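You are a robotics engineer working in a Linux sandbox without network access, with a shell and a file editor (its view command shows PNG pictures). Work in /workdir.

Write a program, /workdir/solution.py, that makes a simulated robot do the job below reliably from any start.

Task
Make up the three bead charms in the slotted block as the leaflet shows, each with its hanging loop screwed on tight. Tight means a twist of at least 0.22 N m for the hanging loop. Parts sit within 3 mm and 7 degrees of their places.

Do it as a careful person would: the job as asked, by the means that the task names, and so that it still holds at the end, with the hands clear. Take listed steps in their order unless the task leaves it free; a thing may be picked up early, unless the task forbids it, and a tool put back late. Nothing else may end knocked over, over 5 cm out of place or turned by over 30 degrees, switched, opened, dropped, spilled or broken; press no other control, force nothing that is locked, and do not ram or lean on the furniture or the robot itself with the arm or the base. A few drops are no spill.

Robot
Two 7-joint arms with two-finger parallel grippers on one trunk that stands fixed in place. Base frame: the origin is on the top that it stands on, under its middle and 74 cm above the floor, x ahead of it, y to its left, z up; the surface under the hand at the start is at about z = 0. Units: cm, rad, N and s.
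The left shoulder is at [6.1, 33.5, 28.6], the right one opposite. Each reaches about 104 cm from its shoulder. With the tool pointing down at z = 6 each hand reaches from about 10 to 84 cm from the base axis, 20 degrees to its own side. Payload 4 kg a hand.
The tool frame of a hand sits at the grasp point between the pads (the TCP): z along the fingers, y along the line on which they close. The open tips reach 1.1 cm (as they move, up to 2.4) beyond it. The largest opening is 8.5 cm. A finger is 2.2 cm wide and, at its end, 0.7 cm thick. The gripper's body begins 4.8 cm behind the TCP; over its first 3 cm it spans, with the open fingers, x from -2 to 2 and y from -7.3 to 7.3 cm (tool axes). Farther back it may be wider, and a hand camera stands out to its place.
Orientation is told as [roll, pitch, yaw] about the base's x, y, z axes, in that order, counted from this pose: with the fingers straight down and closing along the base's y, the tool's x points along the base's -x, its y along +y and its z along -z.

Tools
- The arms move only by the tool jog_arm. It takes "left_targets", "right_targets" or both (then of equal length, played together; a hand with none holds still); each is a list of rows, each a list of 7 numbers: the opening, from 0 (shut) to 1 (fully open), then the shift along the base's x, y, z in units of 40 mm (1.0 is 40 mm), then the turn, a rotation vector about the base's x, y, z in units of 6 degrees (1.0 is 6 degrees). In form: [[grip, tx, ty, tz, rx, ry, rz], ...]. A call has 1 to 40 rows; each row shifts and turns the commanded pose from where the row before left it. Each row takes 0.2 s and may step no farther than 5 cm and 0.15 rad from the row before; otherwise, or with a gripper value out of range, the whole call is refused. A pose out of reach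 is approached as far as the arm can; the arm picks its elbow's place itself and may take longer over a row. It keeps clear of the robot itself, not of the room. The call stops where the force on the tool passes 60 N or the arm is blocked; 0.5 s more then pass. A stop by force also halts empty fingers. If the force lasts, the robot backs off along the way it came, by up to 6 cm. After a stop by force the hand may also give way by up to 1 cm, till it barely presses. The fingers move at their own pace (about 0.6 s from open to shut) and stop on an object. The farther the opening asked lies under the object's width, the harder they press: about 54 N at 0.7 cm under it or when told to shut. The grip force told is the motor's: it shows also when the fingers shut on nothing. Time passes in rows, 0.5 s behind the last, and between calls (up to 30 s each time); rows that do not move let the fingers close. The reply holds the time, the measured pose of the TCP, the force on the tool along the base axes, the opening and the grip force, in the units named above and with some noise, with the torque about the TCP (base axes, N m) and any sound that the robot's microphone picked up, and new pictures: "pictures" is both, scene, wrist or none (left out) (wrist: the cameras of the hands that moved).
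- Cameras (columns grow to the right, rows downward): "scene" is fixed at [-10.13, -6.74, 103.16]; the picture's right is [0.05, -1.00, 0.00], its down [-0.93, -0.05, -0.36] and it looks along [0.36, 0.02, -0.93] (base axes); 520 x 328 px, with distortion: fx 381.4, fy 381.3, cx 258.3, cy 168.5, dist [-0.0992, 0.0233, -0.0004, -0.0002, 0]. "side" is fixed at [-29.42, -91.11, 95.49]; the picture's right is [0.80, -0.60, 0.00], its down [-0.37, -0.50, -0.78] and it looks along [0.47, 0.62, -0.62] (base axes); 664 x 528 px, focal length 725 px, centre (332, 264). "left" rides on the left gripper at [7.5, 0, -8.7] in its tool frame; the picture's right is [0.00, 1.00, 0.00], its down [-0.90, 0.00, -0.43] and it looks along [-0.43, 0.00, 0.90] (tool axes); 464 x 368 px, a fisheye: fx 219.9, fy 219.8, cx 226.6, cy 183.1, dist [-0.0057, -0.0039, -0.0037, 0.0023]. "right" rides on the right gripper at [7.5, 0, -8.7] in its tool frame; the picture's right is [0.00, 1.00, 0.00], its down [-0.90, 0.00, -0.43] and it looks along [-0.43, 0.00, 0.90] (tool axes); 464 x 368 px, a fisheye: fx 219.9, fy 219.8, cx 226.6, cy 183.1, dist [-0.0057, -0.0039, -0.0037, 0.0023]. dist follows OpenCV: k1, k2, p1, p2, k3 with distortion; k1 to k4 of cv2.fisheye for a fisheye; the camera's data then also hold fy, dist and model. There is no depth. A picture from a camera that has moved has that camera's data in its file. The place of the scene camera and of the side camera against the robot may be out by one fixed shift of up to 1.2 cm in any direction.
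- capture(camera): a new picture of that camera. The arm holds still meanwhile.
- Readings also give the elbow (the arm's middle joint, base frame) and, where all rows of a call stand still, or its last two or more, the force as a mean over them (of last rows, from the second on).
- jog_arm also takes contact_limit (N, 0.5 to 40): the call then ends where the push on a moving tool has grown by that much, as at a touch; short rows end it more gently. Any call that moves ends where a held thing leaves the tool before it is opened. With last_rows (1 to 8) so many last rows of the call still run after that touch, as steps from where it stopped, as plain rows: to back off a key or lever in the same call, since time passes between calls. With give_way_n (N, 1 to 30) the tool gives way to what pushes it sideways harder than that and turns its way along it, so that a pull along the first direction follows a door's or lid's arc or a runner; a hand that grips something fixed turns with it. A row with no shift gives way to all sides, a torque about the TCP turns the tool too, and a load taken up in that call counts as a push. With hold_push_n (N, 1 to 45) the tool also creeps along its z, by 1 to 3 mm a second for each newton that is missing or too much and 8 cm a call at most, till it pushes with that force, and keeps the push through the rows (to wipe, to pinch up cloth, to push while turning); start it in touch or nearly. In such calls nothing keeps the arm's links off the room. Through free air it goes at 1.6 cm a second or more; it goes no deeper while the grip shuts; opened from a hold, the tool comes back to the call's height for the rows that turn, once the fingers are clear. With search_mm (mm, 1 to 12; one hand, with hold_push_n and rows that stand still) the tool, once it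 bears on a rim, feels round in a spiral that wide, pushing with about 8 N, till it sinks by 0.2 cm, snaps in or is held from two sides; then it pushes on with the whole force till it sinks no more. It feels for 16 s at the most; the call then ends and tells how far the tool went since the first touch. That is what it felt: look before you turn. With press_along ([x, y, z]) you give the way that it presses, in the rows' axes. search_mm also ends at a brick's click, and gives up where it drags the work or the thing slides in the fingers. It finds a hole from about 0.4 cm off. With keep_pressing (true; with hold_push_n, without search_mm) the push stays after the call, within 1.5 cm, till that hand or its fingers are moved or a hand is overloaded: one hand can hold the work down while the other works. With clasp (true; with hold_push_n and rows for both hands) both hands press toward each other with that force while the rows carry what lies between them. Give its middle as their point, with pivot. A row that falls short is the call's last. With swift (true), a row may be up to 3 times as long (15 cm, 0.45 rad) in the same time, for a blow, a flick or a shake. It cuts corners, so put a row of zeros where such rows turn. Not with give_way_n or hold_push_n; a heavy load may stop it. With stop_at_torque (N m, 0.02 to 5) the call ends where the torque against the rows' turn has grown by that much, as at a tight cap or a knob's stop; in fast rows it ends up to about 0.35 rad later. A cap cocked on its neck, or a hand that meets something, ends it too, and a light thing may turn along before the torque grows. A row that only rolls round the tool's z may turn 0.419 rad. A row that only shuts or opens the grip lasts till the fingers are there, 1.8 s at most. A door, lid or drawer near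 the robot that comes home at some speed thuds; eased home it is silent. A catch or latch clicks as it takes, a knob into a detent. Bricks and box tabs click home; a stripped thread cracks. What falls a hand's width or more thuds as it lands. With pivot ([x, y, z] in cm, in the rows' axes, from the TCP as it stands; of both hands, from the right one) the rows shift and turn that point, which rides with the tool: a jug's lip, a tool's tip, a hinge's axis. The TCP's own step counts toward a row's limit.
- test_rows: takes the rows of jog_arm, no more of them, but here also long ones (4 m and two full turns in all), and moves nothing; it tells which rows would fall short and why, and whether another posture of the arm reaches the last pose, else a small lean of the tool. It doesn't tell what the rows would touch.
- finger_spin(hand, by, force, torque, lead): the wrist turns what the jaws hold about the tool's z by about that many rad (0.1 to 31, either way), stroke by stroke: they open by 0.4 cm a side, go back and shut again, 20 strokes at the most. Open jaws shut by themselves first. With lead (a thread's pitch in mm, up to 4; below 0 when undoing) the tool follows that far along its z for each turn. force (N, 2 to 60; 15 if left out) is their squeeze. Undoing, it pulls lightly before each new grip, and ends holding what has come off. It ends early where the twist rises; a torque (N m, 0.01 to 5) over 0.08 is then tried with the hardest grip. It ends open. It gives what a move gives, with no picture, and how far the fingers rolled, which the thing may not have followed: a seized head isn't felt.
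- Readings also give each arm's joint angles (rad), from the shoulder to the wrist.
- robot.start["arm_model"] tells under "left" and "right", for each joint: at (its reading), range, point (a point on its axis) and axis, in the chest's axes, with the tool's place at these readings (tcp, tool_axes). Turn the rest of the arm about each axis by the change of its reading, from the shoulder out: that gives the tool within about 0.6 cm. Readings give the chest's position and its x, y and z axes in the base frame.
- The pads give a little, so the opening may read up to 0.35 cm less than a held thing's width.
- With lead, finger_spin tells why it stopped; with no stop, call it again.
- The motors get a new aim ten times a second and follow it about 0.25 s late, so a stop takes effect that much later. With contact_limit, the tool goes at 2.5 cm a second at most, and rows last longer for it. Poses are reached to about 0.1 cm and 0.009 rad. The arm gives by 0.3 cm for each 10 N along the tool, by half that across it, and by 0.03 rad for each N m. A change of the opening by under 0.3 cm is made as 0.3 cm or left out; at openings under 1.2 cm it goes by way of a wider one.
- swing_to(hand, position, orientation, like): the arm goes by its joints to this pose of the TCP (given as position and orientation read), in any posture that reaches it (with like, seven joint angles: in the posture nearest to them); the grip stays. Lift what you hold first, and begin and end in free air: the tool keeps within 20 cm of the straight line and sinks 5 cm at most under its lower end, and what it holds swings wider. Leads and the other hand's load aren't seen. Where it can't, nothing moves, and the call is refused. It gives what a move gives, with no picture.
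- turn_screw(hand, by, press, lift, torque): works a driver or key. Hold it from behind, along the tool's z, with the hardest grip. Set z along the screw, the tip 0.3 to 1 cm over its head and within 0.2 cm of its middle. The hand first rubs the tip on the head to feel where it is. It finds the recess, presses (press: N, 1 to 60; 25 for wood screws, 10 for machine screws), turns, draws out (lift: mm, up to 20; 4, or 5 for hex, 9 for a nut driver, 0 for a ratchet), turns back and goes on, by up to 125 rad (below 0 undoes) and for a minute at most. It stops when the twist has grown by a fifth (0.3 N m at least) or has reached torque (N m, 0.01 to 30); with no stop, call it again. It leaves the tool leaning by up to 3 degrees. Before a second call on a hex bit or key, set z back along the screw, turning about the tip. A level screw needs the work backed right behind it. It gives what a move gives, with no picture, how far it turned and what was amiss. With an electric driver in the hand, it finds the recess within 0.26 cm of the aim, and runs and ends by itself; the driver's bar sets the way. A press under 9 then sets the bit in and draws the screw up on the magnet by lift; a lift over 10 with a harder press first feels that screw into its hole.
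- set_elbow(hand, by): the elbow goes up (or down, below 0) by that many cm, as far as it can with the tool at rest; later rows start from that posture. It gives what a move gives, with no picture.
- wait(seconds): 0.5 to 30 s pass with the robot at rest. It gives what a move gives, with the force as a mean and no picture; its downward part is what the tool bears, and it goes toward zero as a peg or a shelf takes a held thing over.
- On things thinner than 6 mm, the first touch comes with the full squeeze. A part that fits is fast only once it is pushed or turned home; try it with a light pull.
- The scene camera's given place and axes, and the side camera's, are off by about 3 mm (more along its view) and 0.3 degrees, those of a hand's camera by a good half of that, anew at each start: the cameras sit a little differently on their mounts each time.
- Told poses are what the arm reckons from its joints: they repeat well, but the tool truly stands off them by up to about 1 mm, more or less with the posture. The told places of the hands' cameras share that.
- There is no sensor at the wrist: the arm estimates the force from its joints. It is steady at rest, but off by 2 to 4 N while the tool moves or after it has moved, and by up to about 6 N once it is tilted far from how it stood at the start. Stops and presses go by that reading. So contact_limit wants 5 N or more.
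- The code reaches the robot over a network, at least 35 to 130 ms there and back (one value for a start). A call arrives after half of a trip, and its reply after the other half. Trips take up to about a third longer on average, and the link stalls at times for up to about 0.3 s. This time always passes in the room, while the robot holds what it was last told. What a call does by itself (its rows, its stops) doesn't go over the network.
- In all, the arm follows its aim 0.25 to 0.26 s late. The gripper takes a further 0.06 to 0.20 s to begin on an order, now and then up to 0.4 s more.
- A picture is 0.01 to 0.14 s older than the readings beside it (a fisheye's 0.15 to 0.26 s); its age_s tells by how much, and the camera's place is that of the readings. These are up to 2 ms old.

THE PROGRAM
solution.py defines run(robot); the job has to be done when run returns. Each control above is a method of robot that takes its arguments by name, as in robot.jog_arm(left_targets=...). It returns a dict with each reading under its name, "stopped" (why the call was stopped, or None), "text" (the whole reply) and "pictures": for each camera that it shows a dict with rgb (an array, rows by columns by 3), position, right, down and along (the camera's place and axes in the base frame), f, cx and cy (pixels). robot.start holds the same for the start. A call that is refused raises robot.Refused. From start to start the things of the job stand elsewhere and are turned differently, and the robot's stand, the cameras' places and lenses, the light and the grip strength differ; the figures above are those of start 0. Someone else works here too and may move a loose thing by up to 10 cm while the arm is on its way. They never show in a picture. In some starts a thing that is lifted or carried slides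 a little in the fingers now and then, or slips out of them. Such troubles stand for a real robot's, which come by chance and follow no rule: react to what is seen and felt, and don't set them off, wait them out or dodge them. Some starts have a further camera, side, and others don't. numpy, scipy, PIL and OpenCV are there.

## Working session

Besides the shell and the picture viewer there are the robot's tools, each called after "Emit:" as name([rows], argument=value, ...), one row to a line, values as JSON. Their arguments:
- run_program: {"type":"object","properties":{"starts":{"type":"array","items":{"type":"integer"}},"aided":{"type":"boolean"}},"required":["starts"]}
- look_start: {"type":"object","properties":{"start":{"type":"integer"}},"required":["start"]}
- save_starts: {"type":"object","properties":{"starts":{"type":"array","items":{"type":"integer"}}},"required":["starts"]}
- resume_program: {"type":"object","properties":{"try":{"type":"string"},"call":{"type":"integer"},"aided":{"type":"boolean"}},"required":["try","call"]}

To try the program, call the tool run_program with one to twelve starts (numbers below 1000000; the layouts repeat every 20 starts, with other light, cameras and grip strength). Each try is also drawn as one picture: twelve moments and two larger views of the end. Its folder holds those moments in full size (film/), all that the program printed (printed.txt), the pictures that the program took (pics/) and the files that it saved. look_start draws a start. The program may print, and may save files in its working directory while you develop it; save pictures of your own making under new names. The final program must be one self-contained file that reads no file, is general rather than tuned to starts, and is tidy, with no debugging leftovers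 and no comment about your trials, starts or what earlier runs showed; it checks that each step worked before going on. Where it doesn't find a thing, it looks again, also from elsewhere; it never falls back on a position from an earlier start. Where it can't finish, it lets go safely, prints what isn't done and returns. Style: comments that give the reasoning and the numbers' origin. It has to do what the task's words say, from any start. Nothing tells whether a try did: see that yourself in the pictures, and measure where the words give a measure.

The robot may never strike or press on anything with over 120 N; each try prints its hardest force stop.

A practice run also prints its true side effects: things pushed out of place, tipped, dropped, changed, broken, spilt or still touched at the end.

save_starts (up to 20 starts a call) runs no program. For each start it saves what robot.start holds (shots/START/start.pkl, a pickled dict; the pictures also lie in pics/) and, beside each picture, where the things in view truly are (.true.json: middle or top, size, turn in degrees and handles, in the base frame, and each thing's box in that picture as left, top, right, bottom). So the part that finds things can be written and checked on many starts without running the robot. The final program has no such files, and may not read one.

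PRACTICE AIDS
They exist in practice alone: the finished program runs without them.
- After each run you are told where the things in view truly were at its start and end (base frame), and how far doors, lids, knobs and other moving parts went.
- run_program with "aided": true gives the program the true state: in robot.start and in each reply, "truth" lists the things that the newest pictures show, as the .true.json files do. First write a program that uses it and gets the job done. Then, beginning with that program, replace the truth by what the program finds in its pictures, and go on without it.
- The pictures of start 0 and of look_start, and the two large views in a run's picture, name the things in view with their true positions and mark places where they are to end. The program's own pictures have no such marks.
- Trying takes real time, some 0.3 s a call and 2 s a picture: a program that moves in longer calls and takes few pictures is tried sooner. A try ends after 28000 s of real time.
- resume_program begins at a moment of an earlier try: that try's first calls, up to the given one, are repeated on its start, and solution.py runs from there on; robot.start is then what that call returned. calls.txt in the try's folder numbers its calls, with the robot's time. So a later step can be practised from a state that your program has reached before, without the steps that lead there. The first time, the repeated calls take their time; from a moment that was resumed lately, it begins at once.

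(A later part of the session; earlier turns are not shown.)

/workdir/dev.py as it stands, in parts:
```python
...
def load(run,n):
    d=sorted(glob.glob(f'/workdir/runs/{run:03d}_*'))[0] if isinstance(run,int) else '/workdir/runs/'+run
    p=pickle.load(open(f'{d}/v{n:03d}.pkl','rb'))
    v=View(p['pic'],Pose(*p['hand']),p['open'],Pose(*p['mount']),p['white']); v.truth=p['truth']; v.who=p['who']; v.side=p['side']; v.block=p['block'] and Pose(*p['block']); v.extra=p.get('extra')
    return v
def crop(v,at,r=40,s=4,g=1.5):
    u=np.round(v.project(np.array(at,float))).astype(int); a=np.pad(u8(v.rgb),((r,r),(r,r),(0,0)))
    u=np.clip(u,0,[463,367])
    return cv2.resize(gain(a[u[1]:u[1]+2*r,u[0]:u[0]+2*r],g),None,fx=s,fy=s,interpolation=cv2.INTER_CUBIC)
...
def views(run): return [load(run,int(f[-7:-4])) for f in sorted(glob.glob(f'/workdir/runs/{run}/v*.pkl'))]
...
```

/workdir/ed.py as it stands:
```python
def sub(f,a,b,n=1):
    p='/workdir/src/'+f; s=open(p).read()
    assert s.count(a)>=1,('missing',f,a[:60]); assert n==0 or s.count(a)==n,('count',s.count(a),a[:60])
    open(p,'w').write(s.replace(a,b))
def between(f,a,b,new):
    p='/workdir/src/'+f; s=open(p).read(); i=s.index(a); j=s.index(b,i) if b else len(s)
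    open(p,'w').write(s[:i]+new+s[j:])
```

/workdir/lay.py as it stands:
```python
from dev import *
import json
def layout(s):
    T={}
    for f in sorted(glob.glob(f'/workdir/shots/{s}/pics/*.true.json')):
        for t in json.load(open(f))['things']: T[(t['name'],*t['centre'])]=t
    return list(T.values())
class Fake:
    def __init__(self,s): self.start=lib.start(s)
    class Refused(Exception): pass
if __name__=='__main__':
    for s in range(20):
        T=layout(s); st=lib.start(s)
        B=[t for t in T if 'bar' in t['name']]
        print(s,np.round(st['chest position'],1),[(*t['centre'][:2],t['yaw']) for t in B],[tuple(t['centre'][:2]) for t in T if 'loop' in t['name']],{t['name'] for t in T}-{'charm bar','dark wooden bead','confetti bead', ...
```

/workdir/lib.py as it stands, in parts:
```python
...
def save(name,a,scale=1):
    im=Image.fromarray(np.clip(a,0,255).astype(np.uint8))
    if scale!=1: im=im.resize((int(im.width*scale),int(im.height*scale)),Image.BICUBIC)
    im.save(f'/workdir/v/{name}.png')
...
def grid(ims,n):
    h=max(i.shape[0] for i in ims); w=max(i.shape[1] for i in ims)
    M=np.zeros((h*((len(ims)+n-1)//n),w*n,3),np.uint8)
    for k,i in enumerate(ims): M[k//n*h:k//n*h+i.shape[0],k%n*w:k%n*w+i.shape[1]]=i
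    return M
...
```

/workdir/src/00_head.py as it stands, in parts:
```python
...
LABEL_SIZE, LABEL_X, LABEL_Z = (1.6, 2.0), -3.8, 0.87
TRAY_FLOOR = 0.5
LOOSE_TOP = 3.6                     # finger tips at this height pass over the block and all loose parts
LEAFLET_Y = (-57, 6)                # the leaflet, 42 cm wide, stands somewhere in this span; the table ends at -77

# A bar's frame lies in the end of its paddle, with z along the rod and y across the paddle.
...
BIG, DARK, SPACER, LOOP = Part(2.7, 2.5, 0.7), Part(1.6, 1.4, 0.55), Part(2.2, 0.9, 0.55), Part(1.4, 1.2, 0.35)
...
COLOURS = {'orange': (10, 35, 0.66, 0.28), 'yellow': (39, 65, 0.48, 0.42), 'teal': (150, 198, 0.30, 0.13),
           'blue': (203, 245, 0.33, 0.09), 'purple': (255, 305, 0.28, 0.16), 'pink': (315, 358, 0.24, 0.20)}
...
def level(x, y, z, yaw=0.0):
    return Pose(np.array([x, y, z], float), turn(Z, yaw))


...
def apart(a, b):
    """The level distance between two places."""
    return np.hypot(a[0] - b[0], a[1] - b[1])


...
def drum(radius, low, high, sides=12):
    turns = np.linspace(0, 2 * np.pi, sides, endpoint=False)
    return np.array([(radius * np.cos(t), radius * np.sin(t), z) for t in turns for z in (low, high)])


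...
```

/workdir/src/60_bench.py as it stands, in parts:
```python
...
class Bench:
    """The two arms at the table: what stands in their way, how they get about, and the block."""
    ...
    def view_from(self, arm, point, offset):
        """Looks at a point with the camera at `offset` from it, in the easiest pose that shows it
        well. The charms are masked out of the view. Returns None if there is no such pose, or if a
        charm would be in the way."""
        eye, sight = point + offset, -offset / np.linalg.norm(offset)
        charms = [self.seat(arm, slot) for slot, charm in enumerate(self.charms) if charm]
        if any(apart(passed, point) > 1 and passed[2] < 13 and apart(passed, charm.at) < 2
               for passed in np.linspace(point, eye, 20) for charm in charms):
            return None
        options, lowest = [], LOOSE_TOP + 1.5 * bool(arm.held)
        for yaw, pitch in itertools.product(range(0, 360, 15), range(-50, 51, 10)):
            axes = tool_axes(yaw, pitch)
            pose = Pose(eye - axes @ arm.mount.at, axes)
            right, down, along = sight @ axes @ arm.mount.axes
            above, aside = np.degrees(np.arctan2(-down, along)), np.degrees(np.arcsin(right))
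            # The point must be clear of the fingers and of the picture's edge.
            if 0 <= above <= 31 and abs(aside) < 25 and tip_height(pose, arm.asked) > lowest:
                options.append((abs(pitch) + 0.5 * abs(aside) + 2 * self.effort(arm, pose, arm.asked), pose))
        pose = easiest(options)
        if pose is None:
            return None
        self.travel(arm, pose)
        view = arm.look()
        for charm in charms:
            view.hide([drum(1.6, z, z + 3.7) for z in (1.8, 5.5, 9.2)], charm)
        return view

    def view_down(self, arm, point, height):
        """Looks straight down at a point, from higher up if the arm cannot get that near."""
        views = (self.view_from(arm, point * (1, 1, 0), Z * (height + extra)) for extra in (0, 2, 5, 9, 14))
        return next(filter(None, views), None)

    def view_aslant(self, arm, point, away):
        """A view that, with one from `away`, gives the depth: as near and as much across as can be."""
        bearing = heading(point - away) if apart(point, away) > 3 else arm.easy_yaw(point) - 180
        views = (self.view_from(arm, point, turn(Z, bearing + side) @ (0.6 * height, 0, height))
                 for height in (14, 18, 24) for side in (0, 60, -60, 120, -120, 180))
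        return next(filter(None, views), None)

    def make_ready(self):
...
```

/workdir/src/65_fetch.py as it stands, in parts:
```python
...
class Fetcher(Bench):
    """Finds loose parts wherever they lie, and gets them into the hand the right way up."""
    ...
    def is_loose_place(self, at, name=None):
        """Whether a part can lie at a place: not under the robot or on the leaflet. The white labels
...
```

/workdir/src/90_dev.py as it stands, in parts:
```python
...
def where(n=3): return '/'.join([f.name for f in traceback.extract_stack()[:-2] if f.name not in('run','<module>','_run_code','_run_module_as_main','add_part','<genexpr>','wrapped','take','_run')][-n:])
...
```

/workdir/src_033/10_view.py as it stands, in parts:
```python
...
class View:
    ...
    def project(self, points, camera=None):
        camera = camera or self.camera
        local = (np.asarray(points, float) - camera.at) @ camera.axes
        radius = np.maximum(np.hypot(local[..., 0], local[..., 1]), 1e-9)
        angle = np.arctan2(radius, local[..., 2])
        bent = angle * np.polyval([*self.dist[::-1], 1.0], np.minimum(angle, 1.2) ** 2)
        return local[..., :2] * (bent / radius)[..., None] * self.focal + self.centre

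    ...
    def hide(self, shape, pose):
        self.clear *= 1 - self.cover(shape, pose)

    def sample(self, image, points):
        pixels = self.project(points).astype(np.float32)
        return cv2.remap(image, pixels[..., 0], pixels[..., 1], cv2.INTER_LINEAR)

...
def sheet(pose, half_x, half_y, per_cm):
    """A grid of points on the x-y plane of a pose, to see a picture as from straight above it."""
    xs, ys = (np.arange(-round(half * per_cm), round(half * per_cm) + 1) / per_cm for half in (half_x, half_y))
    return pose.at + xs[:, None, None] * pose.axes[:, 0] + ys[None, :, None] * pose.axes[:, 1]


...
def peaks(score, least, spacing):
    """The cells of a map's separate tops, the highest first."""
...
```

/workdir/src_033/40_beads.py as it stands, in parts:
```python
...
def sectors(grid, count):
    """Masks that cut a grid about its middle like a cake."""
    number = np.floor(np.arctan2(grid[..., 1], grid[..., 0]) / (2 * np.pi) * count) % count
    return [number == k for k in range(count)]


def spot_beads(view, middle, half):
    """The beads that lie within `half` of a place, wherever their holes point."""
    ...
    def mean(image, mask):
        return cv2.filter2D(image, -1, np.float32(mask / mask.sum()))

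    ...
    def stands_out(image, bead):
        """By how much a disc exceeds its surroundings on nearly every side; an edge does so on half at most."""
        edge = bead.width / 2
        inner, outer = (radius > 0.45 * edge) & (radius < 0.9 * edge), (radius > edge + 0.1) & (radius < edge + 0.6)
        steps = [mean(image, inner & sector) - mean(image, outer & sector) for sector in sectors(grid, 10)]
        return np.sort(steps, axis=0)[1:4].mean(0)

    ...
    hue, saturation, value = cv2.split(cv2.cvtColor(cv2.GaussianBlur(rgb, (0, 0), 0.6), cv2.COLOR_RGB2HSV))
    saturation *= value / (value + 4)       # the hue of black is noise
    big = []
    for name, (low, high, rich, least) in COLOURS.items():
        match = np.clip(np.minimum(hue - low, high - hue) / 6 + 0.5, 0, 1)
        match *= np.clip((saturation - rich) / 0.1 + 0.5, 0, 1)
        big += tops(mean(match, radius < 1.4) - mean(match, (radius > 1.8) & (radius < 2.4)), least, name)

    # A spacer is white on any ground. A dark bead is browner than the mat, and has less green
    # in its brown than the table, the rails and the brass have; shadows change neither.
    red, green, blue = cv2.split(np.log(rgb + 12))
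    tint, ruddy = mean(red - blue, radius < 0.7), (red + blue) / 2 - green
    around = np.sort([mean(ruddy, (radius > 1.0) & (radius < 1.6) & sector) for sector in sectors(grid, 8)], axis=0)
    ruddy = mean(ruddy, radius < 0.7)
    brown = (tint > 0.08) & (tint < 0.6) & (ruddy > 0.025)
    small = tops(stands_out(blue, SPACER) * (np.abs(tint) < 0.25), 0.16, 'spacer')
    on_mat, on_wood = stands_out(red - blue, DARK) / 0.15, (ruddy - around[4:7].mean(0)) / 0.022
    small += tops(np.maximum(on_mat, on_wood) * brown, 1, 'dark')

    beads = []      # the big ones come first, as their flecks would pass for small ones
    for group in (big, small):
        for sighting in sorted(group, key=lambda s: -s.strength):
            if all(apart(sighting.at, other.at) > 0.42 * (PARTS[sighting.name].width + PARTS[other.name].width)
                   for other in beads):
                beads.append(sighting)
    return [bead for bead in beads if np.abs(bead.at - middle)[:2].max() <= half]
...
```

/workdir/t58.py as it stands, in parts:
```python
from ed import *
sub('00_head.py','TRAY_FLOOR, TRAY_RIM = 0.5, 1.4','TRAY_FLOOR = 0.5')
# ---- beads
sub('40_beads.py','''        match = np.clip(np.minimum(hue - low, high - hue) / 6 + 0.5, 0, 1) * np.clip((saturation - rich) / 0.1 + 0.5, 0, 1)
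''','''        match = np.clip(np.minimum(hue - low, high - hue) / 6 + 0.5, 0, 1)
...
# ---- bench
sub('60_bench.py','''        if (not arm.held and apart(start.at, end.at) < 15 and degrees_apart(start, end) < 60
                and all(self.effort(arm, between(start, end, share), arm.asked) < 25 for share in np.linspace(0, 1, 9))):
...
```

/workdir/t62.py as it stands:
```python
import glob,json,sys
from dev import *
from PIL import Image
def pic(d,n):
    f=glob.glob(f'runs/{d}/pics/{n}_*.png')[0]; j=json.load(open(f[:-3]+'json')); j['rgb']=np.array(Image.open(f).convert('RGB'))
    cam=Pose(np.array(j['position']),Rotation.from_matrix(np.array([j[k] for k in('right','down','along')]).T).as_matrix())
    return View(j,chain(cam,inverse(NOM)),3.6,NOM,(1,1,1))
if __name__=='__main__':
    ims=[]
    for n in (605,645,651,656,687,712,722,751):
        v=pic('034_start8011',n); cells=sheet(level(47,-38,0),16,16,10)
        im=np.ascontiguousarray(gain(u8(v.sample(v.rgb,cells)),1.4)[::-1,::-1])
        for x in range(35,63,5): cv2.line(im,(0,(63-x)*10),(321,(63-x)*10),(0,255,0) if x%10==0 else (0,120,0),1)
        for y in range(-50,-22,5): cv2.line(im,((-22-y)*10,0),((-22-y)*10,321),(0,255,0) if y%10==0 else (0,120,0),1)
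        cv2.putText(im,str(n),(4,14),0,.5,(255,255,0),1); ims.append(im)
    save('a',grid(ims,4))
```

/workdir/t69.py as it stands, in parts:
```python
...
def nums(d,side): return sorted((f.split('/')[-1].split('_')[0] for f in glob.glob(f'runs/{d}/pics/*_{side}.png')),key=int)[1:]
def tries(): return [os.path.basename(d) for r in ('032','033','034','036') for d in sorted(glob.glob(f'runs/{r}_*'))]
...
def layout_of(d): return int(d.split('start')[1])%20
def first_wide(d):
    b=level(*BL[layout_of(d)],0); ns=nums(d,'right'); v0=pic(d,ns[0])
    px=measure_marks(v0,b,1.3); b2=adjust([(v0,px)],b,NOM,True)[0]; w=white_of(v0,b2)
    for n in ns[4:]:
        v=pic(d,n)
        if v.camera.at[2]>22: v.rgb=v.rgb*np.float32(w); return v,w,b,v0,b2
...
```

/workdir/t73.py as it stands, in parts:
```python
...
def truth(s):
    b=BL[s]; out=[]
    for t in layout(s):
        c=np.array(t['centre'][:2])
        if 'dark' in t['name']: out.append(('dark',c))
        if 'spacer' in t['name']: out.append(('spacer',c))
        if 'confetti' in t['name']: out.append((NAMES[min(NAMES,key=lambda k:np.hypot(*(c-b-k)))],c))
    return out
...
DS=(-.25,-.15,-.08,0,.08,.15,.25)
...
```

```bash
cd /workdir && cat > t77.py <<'E'
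from t69 import *
import multiprocessing as mp
def one(d):
    v,w,b,v0,b2=first_wide(d); out=[]
    for v,c in ((v,(-15,-20,0)),(v,(-13,-34,0)),(v,(0,-42,0)),(v,(-9,-8,0)),(v0,(-10,0,0))):
        rgb=v.raw*np.float32(w); cells=sheet(level(*(b.at+c)),3,3,3)
        l=np.log(v.sample(cv2.blur(rgb,(3,3)),cells)+1); ok=v.sample(v.clear,cells)>.99
        out.append(np.median((l[...,0]-l[...,2])[ok]) if ok.mean()>.2 else np.nan)
    return out
if __name__=='__main__':
    D=tries()
    with mp.Pool(2) as p: R=np.array(p.map(one,D))
    print(np.nanpercentile(R,[0,10,50,90,97,100],axis=0))
    for d,r in zip(D,R):
        if np.nanmax(r)>.6: print(d,r)
E
python3 t77.py
```

```text
[[0.38 0.25 0.44 0.41 0.37]
 [0.41 0.26 0.46 0.44 0.38]
 [0.47 0.31 0.47 0.52 0.39]
 [0.5  0.53 0.49 0.54 0.43]
 [0.54 0.6  0.49 0.55 0.45]
 [0.57 0.62 0.53 0.58 0.47]]
032_start28 [0.49 0.62 0.48 0.53 0.41]
034_start5008 [0.5  0.61 0.49 0.55 0.38]
```

```bash
cd /workdir && cp -r src src_036 && python3 - <<'E'
from ed import *
sub('00_head.py','''TRAY_FLOOR = 0.5
''','''TRAY_FLOOR = 0.5
MAT_X, MAT_Y = 8, (16.5, 34.5)      # a tray's mat spans at least this, on either side of the block
MAT_TINT, WOOD_TINT = -0.125, 0.55  # the log of red over blue in white light; for the table, the most that it gets
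''')
sub('60_bench.py','''            view.hide([drum(1.6, z, z + 3.7) for z in (1.8, 5.5, 9.2)], charm)
        return view
''','''            view.hide([drum(1.6, z, z + 3.7) for z in (1.8, 5.5, 9.2)], charm)
        self.rebalance(view, point)
        return view

    def rebalance(self, view, point):
        """Sunlight is up to a quarter redder than shade, so the ground about a point is a better grey card
        than the labels. The table is only believed where it is too red, as glare makes it greyer."""
        cells = sheet(level(*point[:2], TRAY_FLOOR), 6, 6, 3)
        x, y, _ = cv2.split(np.abs(cells - self.block.at))
        red, _, blue = cv2.split(np.log(view.sample(cv2.blur(view.rgb, (3, 3)), cells) + 1))
        tint, seen = red - blue, view.sample(view.clear, cells)
        mat = (seen > 0.99) & (x < MAT_X) & (MAT_Y[0] < y) & (y < MAT_Y[1]) & (np.abs(tint - MAT_TINT) < 0.33)
        excess = np.median(tint[mat]) - MAT_TINT if mat.mean() > 0.15 else max(0, np.median(tint * seen) - WOOD_TINT)
        view.rgb *= np.exp(excess * np.float32([-0.45, -0.1, 0.55]))
''')
sub('40_beads.py','(np.abs(tint) < 0.25)','(np.abs(tint - 0.05) < 0.27)')
E
cat > t78.py <<'E'
# as t73, with the rebalancing
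import t73
from t73 import *
class B: pass
def shift(v,w,d):
    v.rgb=v.raw.astype(np.float32)*np.float32(w*np.exp([d*.54,d*.12,-d*.66])); o=B(); o.block=CUR[0]; Bench.rebalance(o,v,CUR[0].at+(-1,-25,0))
CUR=[None]; fw=t73.first_wide
def first_wide(d): r=fw(d); CUR[0]=r[2]; return r
t73.first_wide=first_wide; t73.shift=shift; t73.DS=DS=(-.25,0,.15,.25)
if __name__=='__main__':
    D=tries()
    with mp.Pool(2) as p: R=p.map(t73.one,D)
    for ds in DS:
        c=sum((r[ds][0] for r in R),collections.Counter()); print(ds,dict(c))
        print('     5% strength',{n:round(float(np.percentile(sum((r[ds][1].get(n,[]) for r in R),[]),5)),2) for n in ['dark','spacer',*COLOURS]})
    for d,r in zip(D,R):
        if any(k.startswith('miss') and n for k,n in r[0][0].items()): print(d,+r[0][0])
E
python3 t78.py
```

```text
-0.25 {'false spacer': 6, 'false dark': 7}
     5% strength {'dark': 1.77, 'spacer': 3.46, 'orange': 1.75, 'yellow': 1.77, 'teal': 2.6, 'blue': 3.04, 'purple': 3.1, 'pink': 2.09}
0 {'false spacer': 6, 'false dark': 10}
     5% strength {'dark': 1.76, 'spacer': 3.46, 'orange': 1.8, 'yellow': 1.78, 'teal': 2.58, 'blue': 2.98, 'purple': 3.16, 'pink': 2.09}
0.15 {'false spacer': 6, 'false dark': 10}
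     5% strength {'dark': 1.76, 'spacer': 3.46, 'orange': 1.81, 'yellow': 1.78, 'teal': 2.58, 'blue': 2.92, 'purple': 3.16, 'pink': 2.08}
0.25 {'false spacer': 5, 'false dark': 13, 'miss dark': 1, 'floor': np.int64(2), 'miss pink': 1, 'miss spacer': 3, 'miss blue': 1, 'miss purple': 1, 'false pink': 1}
     5% strength {'dark': 1.75, 'spacer': 3.29, 'orange': 1.82, 'yellow': 1.77, 'teal': 2.52, 'blue': 2.84, 'purple': 3.15, 'pink': 2.07}
```

```bash
cd /workdir && cat > t79.py <<'E'
from t73 import *
ims=[]
for d in tries():
    if len(ims)>=10: break
    v,w,b,_,_=first_wide(d); T=truth(layout_of(d))
    for ds in (.08,):
        v.rgb=v.raw.astype(np.float32)*np.float32(w*np.exp([ds*.6,0,-ds*.6])); seen=spot_beads(v,b.at+(-1,-25,0),14)
        for name,at in T:
            if np.abs(at-b.at[:2]-(-1,-25)).max()>12: continue
            if not [s for s in seen if s.name==name and apart(s.at,at)<1]:
                print(d,name,at-b.at[:2],[(s.at[:2]-at,round(s.strength,1)) for s in seen if s.name==name])
                im=crop(v,(*at,1.3),22,6)
                u0=np.round(v.project(np.array((*at,1.3))))
                for s in seen:
                    if s.name==name: cv2.circle(im,tuple(((v.project(s.at)-u0+22.5)*6).astype(int).tolist()),3,(0,255,0),-1)
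                ims.append(im)
save('a',grid(ims,5))
E
python3 t79.py; cat ex/looks.py
```

```text
032_start31 blue [ -6.  -33.7] [(array([-0.75,  1.08]), 2.7)]
033_start40 blue [ -6.5 -33.2] [(array([-1. ,  0.7]), 2.3)]
034_start2005 pink [ -6.3 -18.2] [(array([-0.57,  0.82]), 2.2)]
034_start7010 blue [ -6.5 -33.2] [(array([-0.62,  0.83]), 3.1)]
036_start140 blue [ -6.5 -33.2] [(array([-0.75,  1.08]), 2.5)]
036_start147 spacer [ -1.  -18.8] [(array([ 5.38, -9.45]), 4.4)]
036_start147 spacer [ -6.5 -23.6] [(array([10.88, -4.65]), 4.4)]
def _looks_run(self):
    self.make_ready(); self.find_block(); b=self.block.at
    for p,h in (((-1,-25,0),24),((-1,-25,0),18),((-6,-20,0),15),((4,-20,0),15),((-6,-31,0),15),((4,-31,0),15),((2,-40,0),24),((-11,-8,0),24),((26,-67,0),24)):
        self.view_down(self.right,b+p,h)
    for p,h in (((1,30,0),24),((-5,26,0),15),((22,22,0),24)):
        self.view_down(self.left,b+p,h)
    return []
Job.run=_looks_run
```

View /workdir/v/a.png

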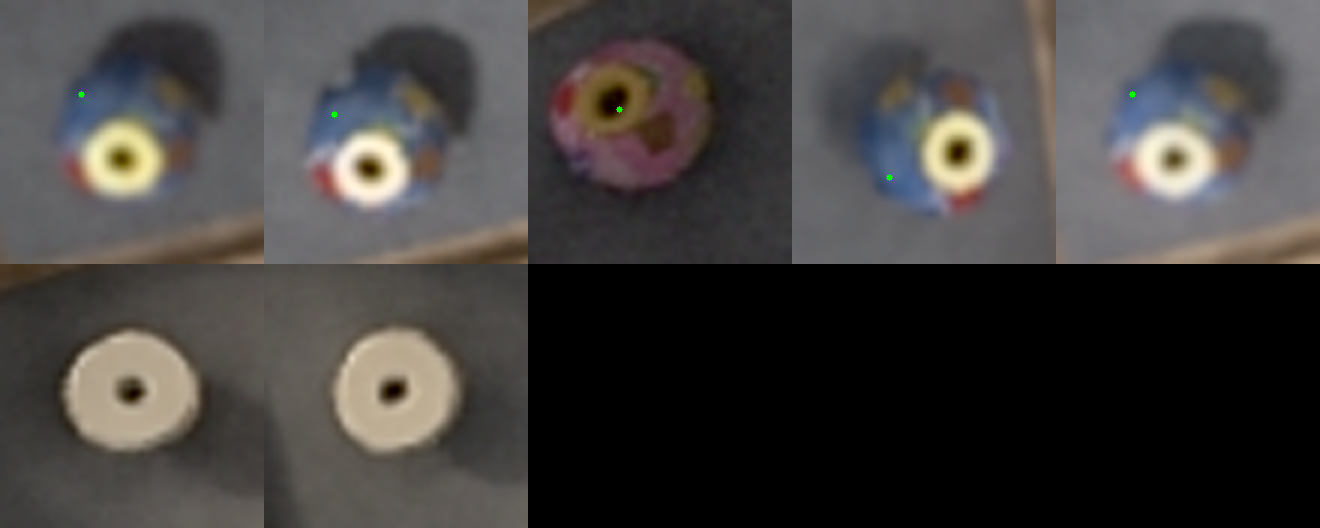

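```bash
cd /workdir && cat > t80.py <<'E'
from t73 import *
class B: pass
def aim(v,i):
    return np.r_[v.camera.at[:2],0]
def check(v,b,T,tag):
    o=B(); o.block=b; p=aim(v,0); half=12 if v.camera.at[2]>17.5 else 4
    out=[]
    for k in (0,1):
        if k: r0=v.rgb[100,200].copy(); Bench.rebalance(o,v,p); g=v.rgb[100,200]/r0
        seen=spot_beads(v,p,half+2); res=[]
        for name,at in T:
            c=sheet(level(*at,1.3),2,2,3)
            if np.abs(at-p[:2]).max()>half or v.sample(v.clear,c).min()<.9: continue
            hit=[s for s in seen if s.name==name and apart(s.at,at)<1.5]
            res.append(f'{name[:3]}{hit[0].strength:.1f}' if hit else name.upper())
        fal=[s.name for s in seen if not any(n==s.name and apart(s.at,at)<1.5 for n,at in T) and s.at[0]-b.at[0]<10.5 and s.at[0]>8]
        out.append(' '.join(res)+' F'+str(fal))
    print(tag,(p-b.at)[:2].round(),round(v.camera.at[2]),'excess %.2f'%np.log(g[2]/g[0]),'|',out[0],'\n                           ->',out[1])
for s in (297,265,218):
    for v in views(f'043_start{s}'):
        if 'view_from' in v.who and v.side=='right' and v.camera.at[1]-v.block.at[1]>-50: check(v,v.block,truth(s%20),s)
E
python3 t80.py
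```

```text
297 [ -1. -25.] 24 excess -0.00 | dar2.8 pin2.5 spa4.1 dar2.0 yel2.0 spa4.8 pur3.1 dar3.1 tea2.5 spa4.8 F['dark'] 
                           -> dar2.8 pin2.5 spa4.1 dar2.0 yel2.0 spa4.8 pur3.1 dar3.1 tea2.5 spa4.8 F['dark']
297 [ -1. -25.] 18 excess -0.02 | dar3.1 pin2.2 spa4.6 yel2.0 spa4.7 tea3.0 spa4.7 ora1.8 F[] 
                           -> dar3.1 pin2.2 spa4.6 yel2.0 spa4.7 tea2.9 spa4.7 ora1.9 F[]
297 [ -6. -20.] 15 excess -0.01 | pin2.5 F['dark'] 
                           -> pin2.5 F['dark']
297 [  4. -20.] 15 excess -0.06 | yel2.1 ora1.7 F[] 
                           -> yel2.1 ora1.8 F[]
297 [ -6. -31.] 17 excess -0.01 | dar3.0 F[] 
                           -> dar3.0 F[]
297 [  4. -31.] 15 excess -0.02 | spa4.4 dar3.2 F[] 
                           -> spa4.4 dar3.1 F[]
297 [  2. -40.] 24 excess 0.00 | spa3.8 blu1.9 dar2.3 pur3.3 dar3.0 tea3.0 F[] 
                           -> spa3.8 blu1.9 dar2.3 pur3.3 dar3.0 tea3.0 F[]
297 [-11.  -8.] 24 excess 0.00 | pin3.3 spa3.9 F['spacer', 'spacer', 'dark', 'dark', 'dark', 'dark', 'dark'] 
                           -> pin3.3 spa3.9 F['spacer', 'spacer', 'dark', 'dark', 'dark', 'dark', 'dark']
265 [ -1. -25.] 24 excess 0.04 | dar2.6 pin2.0 spa4.1 blu3.3 yel2.1 spa4.7 pur3.3 dar2.7 tea2.9 spa5.4 F['spacer', 'spacer'] 
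                           -> dar2.6 pin2.1 spa4.2 blu3.6 yel2.1 spa4.7 pur3.3 dar2.7 tea2.9 spa5.4 F['spacer', 'spacer']
265 [ -1. -25.] 18 excess 0.02 | dar2.9 blu3.9 yel2.0 spa4.8 tea3.1 spa5.3 ora2.4 F['dark'] 
                           -> dar2.9 blu4.1 yel2.0 spa4.8 tea3.1 spa5.4 ora2.4 F['dark']
265 [ -6. -20.] 15 excess 0.06 | pin2.3 spa5.5 F[] 
                           -> pin2.2 spa5.5 F[]
265 [  4. -20.] 15 excess 0.06 | yel2.0 ora2.0 F[] 
                           -> yel2.0 ora1.9 F[]
265 [ -6. -31.] 17 excess -0.01 | blu4.3 F[] 
                           -> blu4.3 F[]
265 [  4. -31.] 15 excess 0.02 | dar2.6 F[] 
                           -> dar2.6 F[]
265 [  2. -40.] 24 excess 0.00 | blu3.4 DARK pur3.3 dar2.6 F[] 
                           -> blu3.4 DARK pur3.3 dar2.6 F[]
265 [-11.  -8.] 24 excess 0.00 | pin2.9 spa4.4 F['spacer', 'dark', 'dark'] 
                           -> pin2.9 spa4.4 F['spacer', 'dark', 'dark']
218 [ -1. -25.] 24 excess 0.01 | dar2.3 pin2.2 spa4.0 blu2.8 yel1.9 spa5.3 pur3.1 dar2.0 tea2.8 spa5.2 F[] 
                           -> dar2.3 pin2.2 spa4.0 blu2.9 yel1.9 spa5.3 pur3.2 dar2.0 tea2.8 spa5.2 F['dark']
218 [ -1. -25.] 18 excess 0.01 | dar2.5 blu3.8 yel2.0 spa5.0 tea3.0 spa5.2 ora2.3 F['dark', 'dark'] 
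                           -> dar2.5 blu3.9 yel2.0 spa5.0 tea3.0 spa5.2 ora2.3 F['dark']
218 [ -6. -20.] 15 excess -0.00 | pin2.4 spa5.1 F[] 
                           -> pin2.4 spa5.1 F[]
218 [  4. -20.] 15 excess 0.03 | yel2.0 ora2.1 F[] 
                           -> yel2.0 ora2.1 F[]
218 [ -6. -31.] 17 excess 0.00 | blu3.6 F[] 
                           -> blu3.6 F[]
218 [  4. -31.] 15 excess 0.01 | spa4.7 dar2.0 F[] 
                           -> spa4.7 dar2.0 F[]
218 [  2. -40.] 24 excess 0.00 | spa3.2 blu3.1 dar1.4 pur3.6 dar2.7 tea3.0 F[] 
                           -> spa3.2 blu3.1 dar1.4 pur3.6 dar2.7 tea3.0 F[]
218 [-11.  -8.] 24 excess 0.00 | pin3.1 spa4.3 F['spacer', 'spacer', 'dark', 'dark', 'dark'] 
                           -> pin3.1 spa4.3 F['spacer', 'spacer', 'dark', 'dark', 'dark']
```

```bash
cd /workdir && cat > t81.py <<'E'
from t73 import *
for s in range(20):
    b=np.array(BL[s]); print(s,[(n,(at-b).round(1).tolist()) for n,at in truth(s) if np.abs(at-b-(-1,-26)).max()>10],end='; ')
ims=[]
for s in (265,218):
  for v in views(f'043_start{s}'):
    if 'view_from' in v.who and v.side=='right':
        for name,at in truth(s%20):
            if name=='dark' and np.abs(at-v.block.at[:2]-(-1,-26)).max()>10 and v.sample(v.clear,sheet(level(*at,1.3),1,1,3)).min()>.9:
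                seen=[x for x in spot_beads(v,np.r_[at,0],3) if x.name=='dark']
                per_cm=8; cells=sheet(level(*at,1.3),2.4,2.4,8); red,green,blue=cv2.split(np.log(v.sample(v.rgb,cells)+12)); r=np.linalg.norm(cells[...,:2]-at,axis=-1)
                print('\n',s,(v.camera.at-np.r_[at,0]).round(),[round(x.strength,1) for x in seen],'tint',(red-blue)[r<.7].mean(),'ruddy',((red+blue)/2-green)[r<.7].mean(),((red+blue)/2-green)[(r>1)&(r<1.6)].mean(),end='')
                ims.append(crop(v,(*at,1),25,5,2))
save('a',grid(ims,6))
E
python3 t81.py
```

```text
0 []; 1 []; 2 []; 3 [('blue', [-6.8, -41.3])]; 4 [('blue', [-5.4, -44.8])]; 5 [('dark', [-6.7, -44.9])]; 6 []; 7 []; 8 [('dark', [-6.5, -37.7])]; 9 [('dark', [-6.6, -41.0])]; 10 []; 11 []; 12 [('blue', [-7.4, -42.5])]; 13 []; 14 [('dark', [-5.6, -46.7])]; 15 [('dark', [-8.7, -44.0])]; 16 []; 17 [('blue', [-5.7, -42.9])]; 18 [('dark', [-5.0, -40.7])]; 19 [('dark', [-7.0, -45.2])]; 
 265 [ 6. 20. 24.] [1.3] tint 0.31484756 ruddy 0.029466031 0.009909822
 265 [ 1. 25. 15.] [1.7] tint 0.37616807 ruddy 0.036820848 0.0016937286
 265 [ 1. 14. 17.] [2.0] tint 0.34798002 ruddy 0.043950636 0.003353377
 265 [ 9.  5. 24.] [] tint 0.19749475 ruddy 0.04091903 0.020103883
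 218 [ 4. 16. 24.] [2.1] tint 0.45133665 ruddy 0.046488866 0.0014903935
 218 [-1. 21. 15.] [2.6] tint 0.5381292 ruddy 0.04156123 -0.0025812532
 218 [-1. 10. 17.] [2.9] tint 0.5178706 ruddy 0.052043896 -0.008600498
 218 [ 7.  1. 24.] [1.4] tint 0.43097514 ruddy 0.0428762 0.0076702866
```

View /workdir/v/a.png

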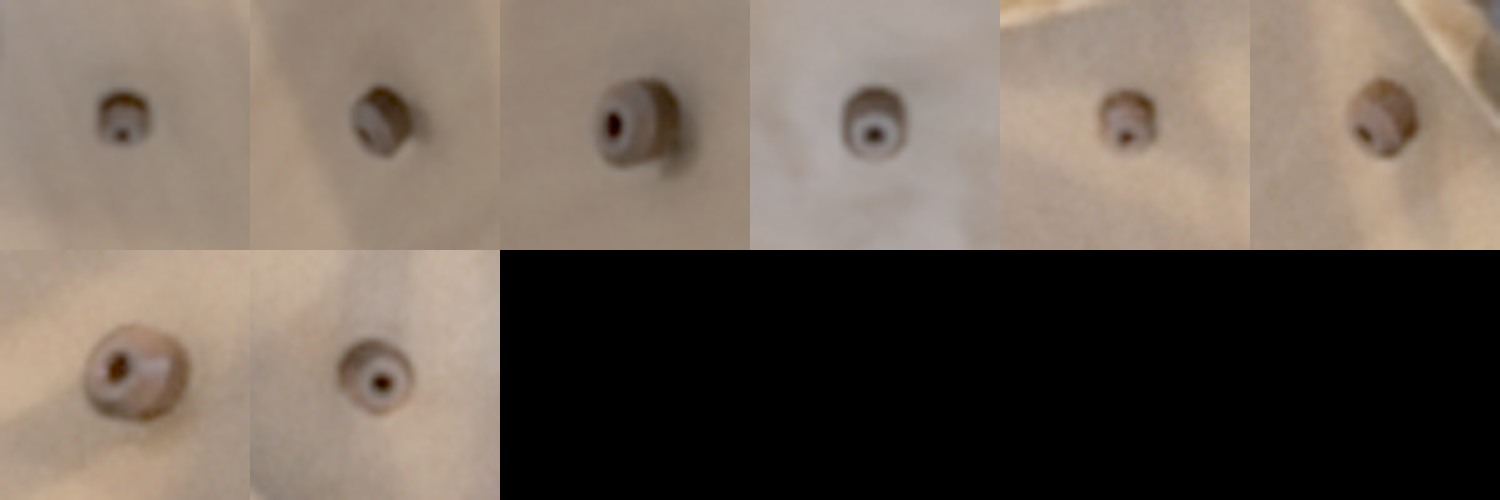

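```bash
cd /workdir && cat > t82.py <<'E'
# stray dark beads on wood: cues in all views that show them before they are taken
from t73 import *
import pickle
class B: pass
def cues(v,at):
    per_cm=8; cells=sheet(level(*at,1.3),4,4,8); rgb=v.sample(v.rgb,cells); grid=sheet(level(0,0,0),2.4,2.4,8); radius=np.linalg.norm(grid,axis=-1)
    mean=lambda im,m: cv2.filter2D(im,-1,np.float32(m/m.sum()))
    red,green,blue=cv2.split(np.log(rgb+12)); ru=(red+blue)/2-green
    around=np.sort([mean(ru,(radius>1)&(radius<1.6)&s) for s in sectors(grid,8)],axis=0)[4:7].mean(0); r=mean(ru,radius<.7)
    inner,outer=(radius>.36)&(radius<.72),(radius>.9)&(radius<1.4)
    dk=np.sort([mean(-green,inner&s)-mean(-green,outer&s) for s in sectors(grid,10)],axis=0)[1:4].mean(0)
    near=np.linalg.norm(cells[...,:2]-at,axis=-1)<.6; k=np.where(near,r-around,-9).argmax()
    return [round(float(x),3) for x in ((r-around).flat[k]/.022,r.flat[k],mean(red-blue,radius<.7).flat[k],dk[near].max())]
def one(d):
    s=layout_of(d); v,w,b,_,_=first_wide(d); at=[a for n,a in truth(s) if n=='dark' and np.abs(a-b.at[:2]-(-1,-26)).max()>10][0]; out=[]; o=B(); o.block=b
    for n in nums(d,'right')[4:]:
        j=json.load(open(glob.glob(f'runs/{d}/pics/{n}_*.json')[0])); p=np.array(j['position'])
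        if not(13<p[2]<26 and np.abs(p[:2]-at).max()<14): continue
        v=pic(d,n); v.rgb*=np.float32(w)
        if v.sample(v.clear,sheet(level(*at,1.3),1,1,3)).min()<.9: continue
        Bench.rebalance(o,v,np.r_[p[:2],0]); close=apart(p,at)<2 and p[2]<21
        out.append((n,close,round(p[2]),cues(v,at),crop(v,(*at,1),20,3,2)))
        if close: break
    return out
if __name__=='__main__':
    D=[d for d in tries() if layout_of(d) in (5,8,9,14,15,18,19)]
    with mp.Pool(2) as p: R=p.map(one,D)
    ims=[]
    for d,r in zip(D,R):
        print(d,r[-1][:4],'wide',[x[3][0] for x in r[:-1]][-4:]); ims.append(r[-1][4])
    save('a',grid(ims,9))
E
python3 t82.py
```

```text
032_start25 ('322', np.True_, 15, [1.71, 0.051, 0.372, 0.625]) wide [1.457]
032_start28 ('316', np.True_, 17, [1.706, 0.035, 0.331, 0.24]) wide [1.407]
032_start29 ('354', np.True_, 17, [1.944, 0.05, 0.325, 0.392]) wide [1.541, 1.319]
033_start34 ('318', np.True_, 15, [2.049, 0.053, 0.341, 0.618]) wide [1.407]
033_start35 ('297', np.True_, 15, [1.226, 0.046, 0.359, 0.516]) wide [1.067]
033_start38 ('312', np.True_, 15, [1.937, 0.046, 0.351, 0.504]) wide [1.717, 1.541]
033_start39 ('416', np.True_, 15, [1.553, 0.045, 0.335, 0.42]) wide [0.884, 1.867]
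034_start2005 ('339', np.True_, 15, [1.596, 0.04, 0.351, 0.456]) wide [0.979, 2.039]
034_start5008 ('292', np.True_, 15, [2.051, 0.055, 0.34, 0.278]) wide [2.337, 2.146]
034_start502015 ('317', np.True_, 15, [0.973, 0.043, 0.329, 0.498]) wide [0.92, 2.216]
034_start6009 ('313', np.True_, 17, [1.827, 0.045, 0.321, 0.387]) wide [1.702, 1.432]
034_start640019 ('369', np.True_, 15, [1.506, 0.048, 0.355, 0.529]) wide [1.226, 1.763]
034_start73018 ('314', np.True_, 15, [2.14, 0.047, 0.332, 0.462]) wide [1.651, 2.801, 1.591]
034_start91014 ('307', np.True_, 15, [1.754, 0.051, 0.342, 0.583]) wide [1.601]
036_start145 ('320', np.True_, 15, [1.974, 0.05, 0.353, 0.539]) wide [1.707]
036_start148 ('289', np.True_, 15, [2.368, 0.059, 0.266, 0.173]) wide [1.051]
036_start149 ('318', np.True_, 17, [1.936, 0.045, 0.329, 0.429]) wide [2.108, 1.687]
```

View /workdir/v/a.png

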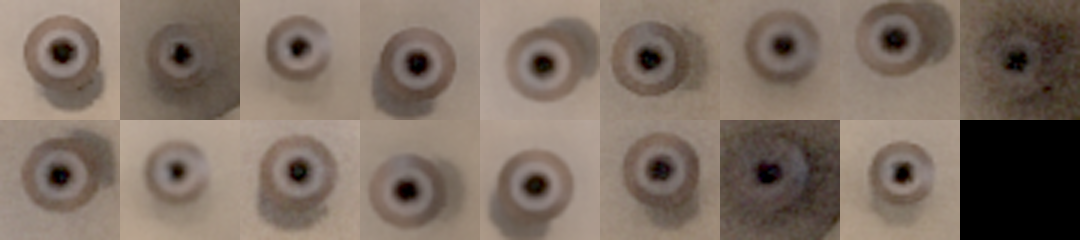

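```bash
cd /workdir && cat > t83.py <<'E'
# all dark candidates off the mats in wide and close views: true or false, with cues
from t73 import *
class B: pass
def cands(v,p,half):
    per_cm=8; cells=sheet(level(*p[:2],1.3),half+4,half+4,8); rgb=v.sample(v.rgb,cells); seen=v.sample(v.clear,cells); grid=sheet(level(0,0,0),2.4,2.4,8); radius=np.linalg.norm(grid,axis=-1)
    mean=lambda im,m: cv2.filter2D(im,-1,np.float32(m/m.sum()))
    red,green,blue=cv2.split(np.log(rgb+12)); ru=(red+blue)/2-green
    around=np.sort([mean(ru,(radius>1)&(radius<1.6)&s) for s in sectors(grid,8)],axis=0)[4:7].mean(0); r=mean(ru,radius<.7); tint=mean(red-blue,radius<.7)
    inner,outer=(radius>.36)&(radius<.72),(radius>.9)&(radius<1.4)
    dk=np.sort([mean(-green,inner&s)-mean(-green,outer&s) for s in sectors(grid,10)],axis=0)[1:4].mean(0)
    a=(r-around)/.022; sc=(a+dk/.5)*(mean(seen,radius<1.1)>.95)*(tint>.08)*(tint<.6)*(r>.01)
    return [(cells[i,j],a[i,j],dk[i,j],r[i,j],tint[i,j]) for i,j in peaks(sc,.5,12) if np.abs(cells[i,j]-p)[:2].max()<half]
def one(d):
    s=layout_of(d); v,w,b,_,_=first_wide(d); T=truth(s); st=[a for n,a in T if n=='dark' and np.abs(a-b.at[:2]-(-1,-26)).max()>10]; out=[]; o=B(); o.block=b; k=0
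    for n in nums(d,'right')[4:]:
        j=json.load(open(glob.glob(f'runs/{d}/pics/{n}_*.json')[0])); p=np.array(j['position'])
        close=bool(st) and apart(p,st[0])<2 and 13<p[2]<21
        if not(close or 22<p[2]<26): continue
        v=pic(d,n); v.rgb*=np.float32(w); Bench.rebalance(o,v,np.r_[p[:2],0]); k+=1
        for c,*q in cands(v,p,2.5 if close else 14):
            if not Fetcher.is_loose_place(o,c,'dark'): continue
            if st and apart(c,st[0])<1: out.append((1+close,*q))
            elif all(apart(c,a)>2.2 for n,a in T): out.append((0,*q))
        if close or (k>=2 and not st): break
    return out,k
if __name__=='__main__':
    D=tries()
    with mp.Pool(2) as p: R=p.map(one,D)
    A=np.array([x for r,_ in R for x in r]); np.save('dk.npy',A); print(sum(k for _,k in R),'views')
    im=np.full((500,1000,3),255,np.uint8)
    for off,col in ((0,2),(500,3)):
        for k in range(4): cv2.line(im,(off+k*125+50,0),(off+k*125+50,500),(200,200,200))
        for k in range(5): cv2.line(im,(off,450-k*100),(off+490,450-k*100),(200,200,200))
        for a in A: cv2.circle(im,(int(off+50+a[1]*125),int(450-a[col]*(500 if col==2 else 5000))),2+(a[0]>0),[(255,0,0),(0,160,0),(0,0,255)][int(a[0])],-1)
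    save('a',im)
E
python3 t83.py
```

```text
242 views
```

View /workdir/v/a.png

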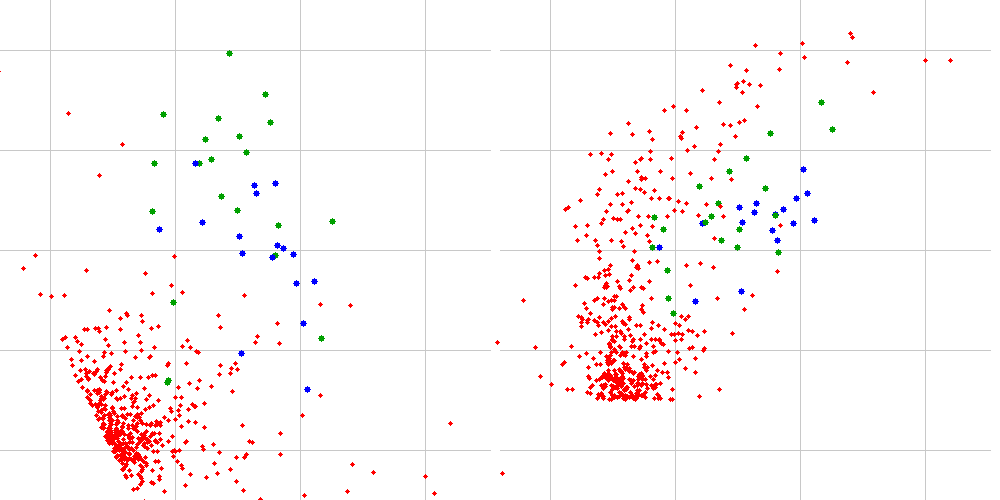

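```bash
cd /workdir && python3 - <<'E'
import numpy as np
A=np.load('dk.npy'); t=A[:,0]>0
def rep(n,m): print(n,'missed',(~m[t]).sum(),'of',t.sum(),'false',m[~t].sum())
rep('old',(A[:,1]>1)&(A[:,3]>.025))
for k in (.3,.4,.5):
    for th in (1.1,1.2,1.3,1.5):
        rep((k,th),(A[:,1]+A[:,2]/k>th)&(A[:,3]>.02))
E
python3 - <<'E'
import sys; sys.path.insert(0,'/workdir')
from ed import *
sub('40_beads.py','''    # A spacer is white on any ground. A dark bead is browner than the mat, and has less green
    # in its brown than the table, the rails and the brass have; shadows change neither.
''','''    # A spacer is white on any ground. A dark bead is browner than the mat, and has less green in its brown
    # than the table, the rails and the brass have. Glare washes that out, so its being darker counts too.
''')
sub('40_beads.py','(ruddy > 0.025)','(ruddy > 0.02)')
sub('40_beads.py','''    on_mat, on_wood = stands_out(red - blue, DARK) / 0.15, (ruddy - around[4:7].mean(0)) / 0.022
''','''    on_mat = stands_out(red - blue, DARK) / 0.15
    on_wood = (ruddy - around[4:7].mean(0)) / 0.028 + stands_out(-green, DARK) / 0.5
''')
E
cd /workdir; python3 t78.py; python3 t80.py | grep -e '->' | grep -e DARK -e SPACER; python3 t81.py | tail -8
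```

```text
old missed 7 of 38 false 68
(0.3, 1.1) missed 0 of 38 false 118
(0.3, 1.2) missed 0 of 38 false 99
(0.3, 1.3) missed 0 of 38 false 85
(0.3, 1.5) missed 2 of 38 false 60
(0.4, 1.1) missed 0 of 38 false 102
(0.4, 1.2) missed 0 of 38 false 87
(0.4, 1.3) missed 2 of 38 false 72
(0.4, 1.5) missed 2 of 38 false 50
(0.5, 1.1) missed 0 of 38 false 95
(0.5, 1.2) missed 0 of 38 false 78
(0.5, 1.3) missed 2 of 38 false 63
(0.5, 1.5) missed 2 of 38 false 44
-0.25 {'false spacer': 6, 'false dark': 12, 'miss dark': 2}
     5% strength {'dark': 1.77, 'spacer': 3.46, 'orange': 1.75, 'yellow': 1.77, 'teal': 2.6, 'blue': 3.04, 'purple': 3.1, 'pink': 2.09}
0 {'false spacer': 6, 'false dark': 12, 'miss dark': 2}
     5% strength {'dark': 1.76, 'spacer': 3.46, 'orange': 1.8, 'yellow': 1.78, 'teal': 2.58, 'blue': 2.98, 'purple': 3.16, 'pink': 2.09}
0.15 {'false spacer': 6, 'false dark': 12, 'miss dark': 1}
     5% strength {'dark': 1.76, 'spacer': 3.46, 'orange': 1.81, 'yellow': 1.78, 'teal': 2.58, 'blue': 2.92, 'purple': 3.16, 'pink': 2.08}
0.25 {'false spacer': 5, 'false dark': 17, 'miss dark': 1, 'floor': np.int64(3), 'miss pink': 1, 'miss spacer': 3, 'miss blue': 1, 'miss purple': 1, 'false pink': 1}
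     5% strength {'dark': 1.76, 'spacer': 3.29, 'orange': 1.82, 'yellow': 1.77, 'teal': 2.52, 'blue': 2.84, 'purple': 3.15, 'pink': 2.07}
033_start34 Counter({'miss dark': 1})
034_start91014 Counter({'miss dark': 1, 'false dark': 1})
 265 [ 6. 20. 24.] [2.2] tint 0.31484756 ruddy 0.029466031 0.009909822
 265 [ 1. 25. 15.] [2.0, 1.3] tint 0.37616807 ruddy 0.036820848 0.0016937286
 265 [ 1. 14. 17.] [2.5] tint 0.34798002 ruddy 0.043950636 0.003353377
 265 [ 9.  5. 24.] [2.0] tint 0.19749475 ruddy 0.04091903 0.020103883
 218 [ 4. 16. 24.] [2.5] tint 0.45133665 ruddy 0.046488866 0.0014903935
 218 [-1. 21. 15.] [2.5] tint 0.5381292 ruddy 0.04156123 -0.0025812532
 218 [-1. 10. 17.] [3.0] tint 0.5178706 ruddy 0.052043896 -0.008600498
 218 [ 7.  1. 24.] [1.9] tint 0.43097514 ruddy 0.0428762 0.0076702866
```

```bash
cd /workdir && cat > t84.py <<'E'
from t73 import *
class B: pass
ims=[]
for d in ('033_start34','034_start91014'):
    v,w,b,_,_=first_wide(d); T=truth(layout_of(d)); o=B(); o.block=b; Bench.rebalance(o,v,b.at+(-1,-25,0)); seen=spot_beads(v,b.at+(-1,-25,0),14)
    print(d,[(at-b.at[:2]).round(1) for n,at in T if n=='dark'],[((s.at-b.at)[:2].round(1),round(s.strength,1)) for s in seen if s.name=='dark'])
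    for name,at in T:
        if name=='dark':
            im=crop(v,(*at,1.3),22,6); u0=np.round(v.project(np.array((*at,1.3))))
            for s in seen:
                if s.name==name: cv2.circle(im,tuple(((v.project(s.at)-u0+22.5)*6).astype(int).tolist()),3,(0,255,0),-1)
            ims.append(im)
save('a',grid(ims,6))
E
python3 t84.py
```

```text
033_start34 [array([ -1. , -23.6]), array([ -5.6, -46.7]), array([  4.5, -33.2])] [(array([ -0.9, -23.5]), 2.8)]
034_start91014 [array([ -1. , -23.6]), array([ -5.6, -46.7]), array([  4.5, -33.2])] [(array([ -0.9, -23.5]), 2.6), (array([ -8., -34.]), 2.2)]
```

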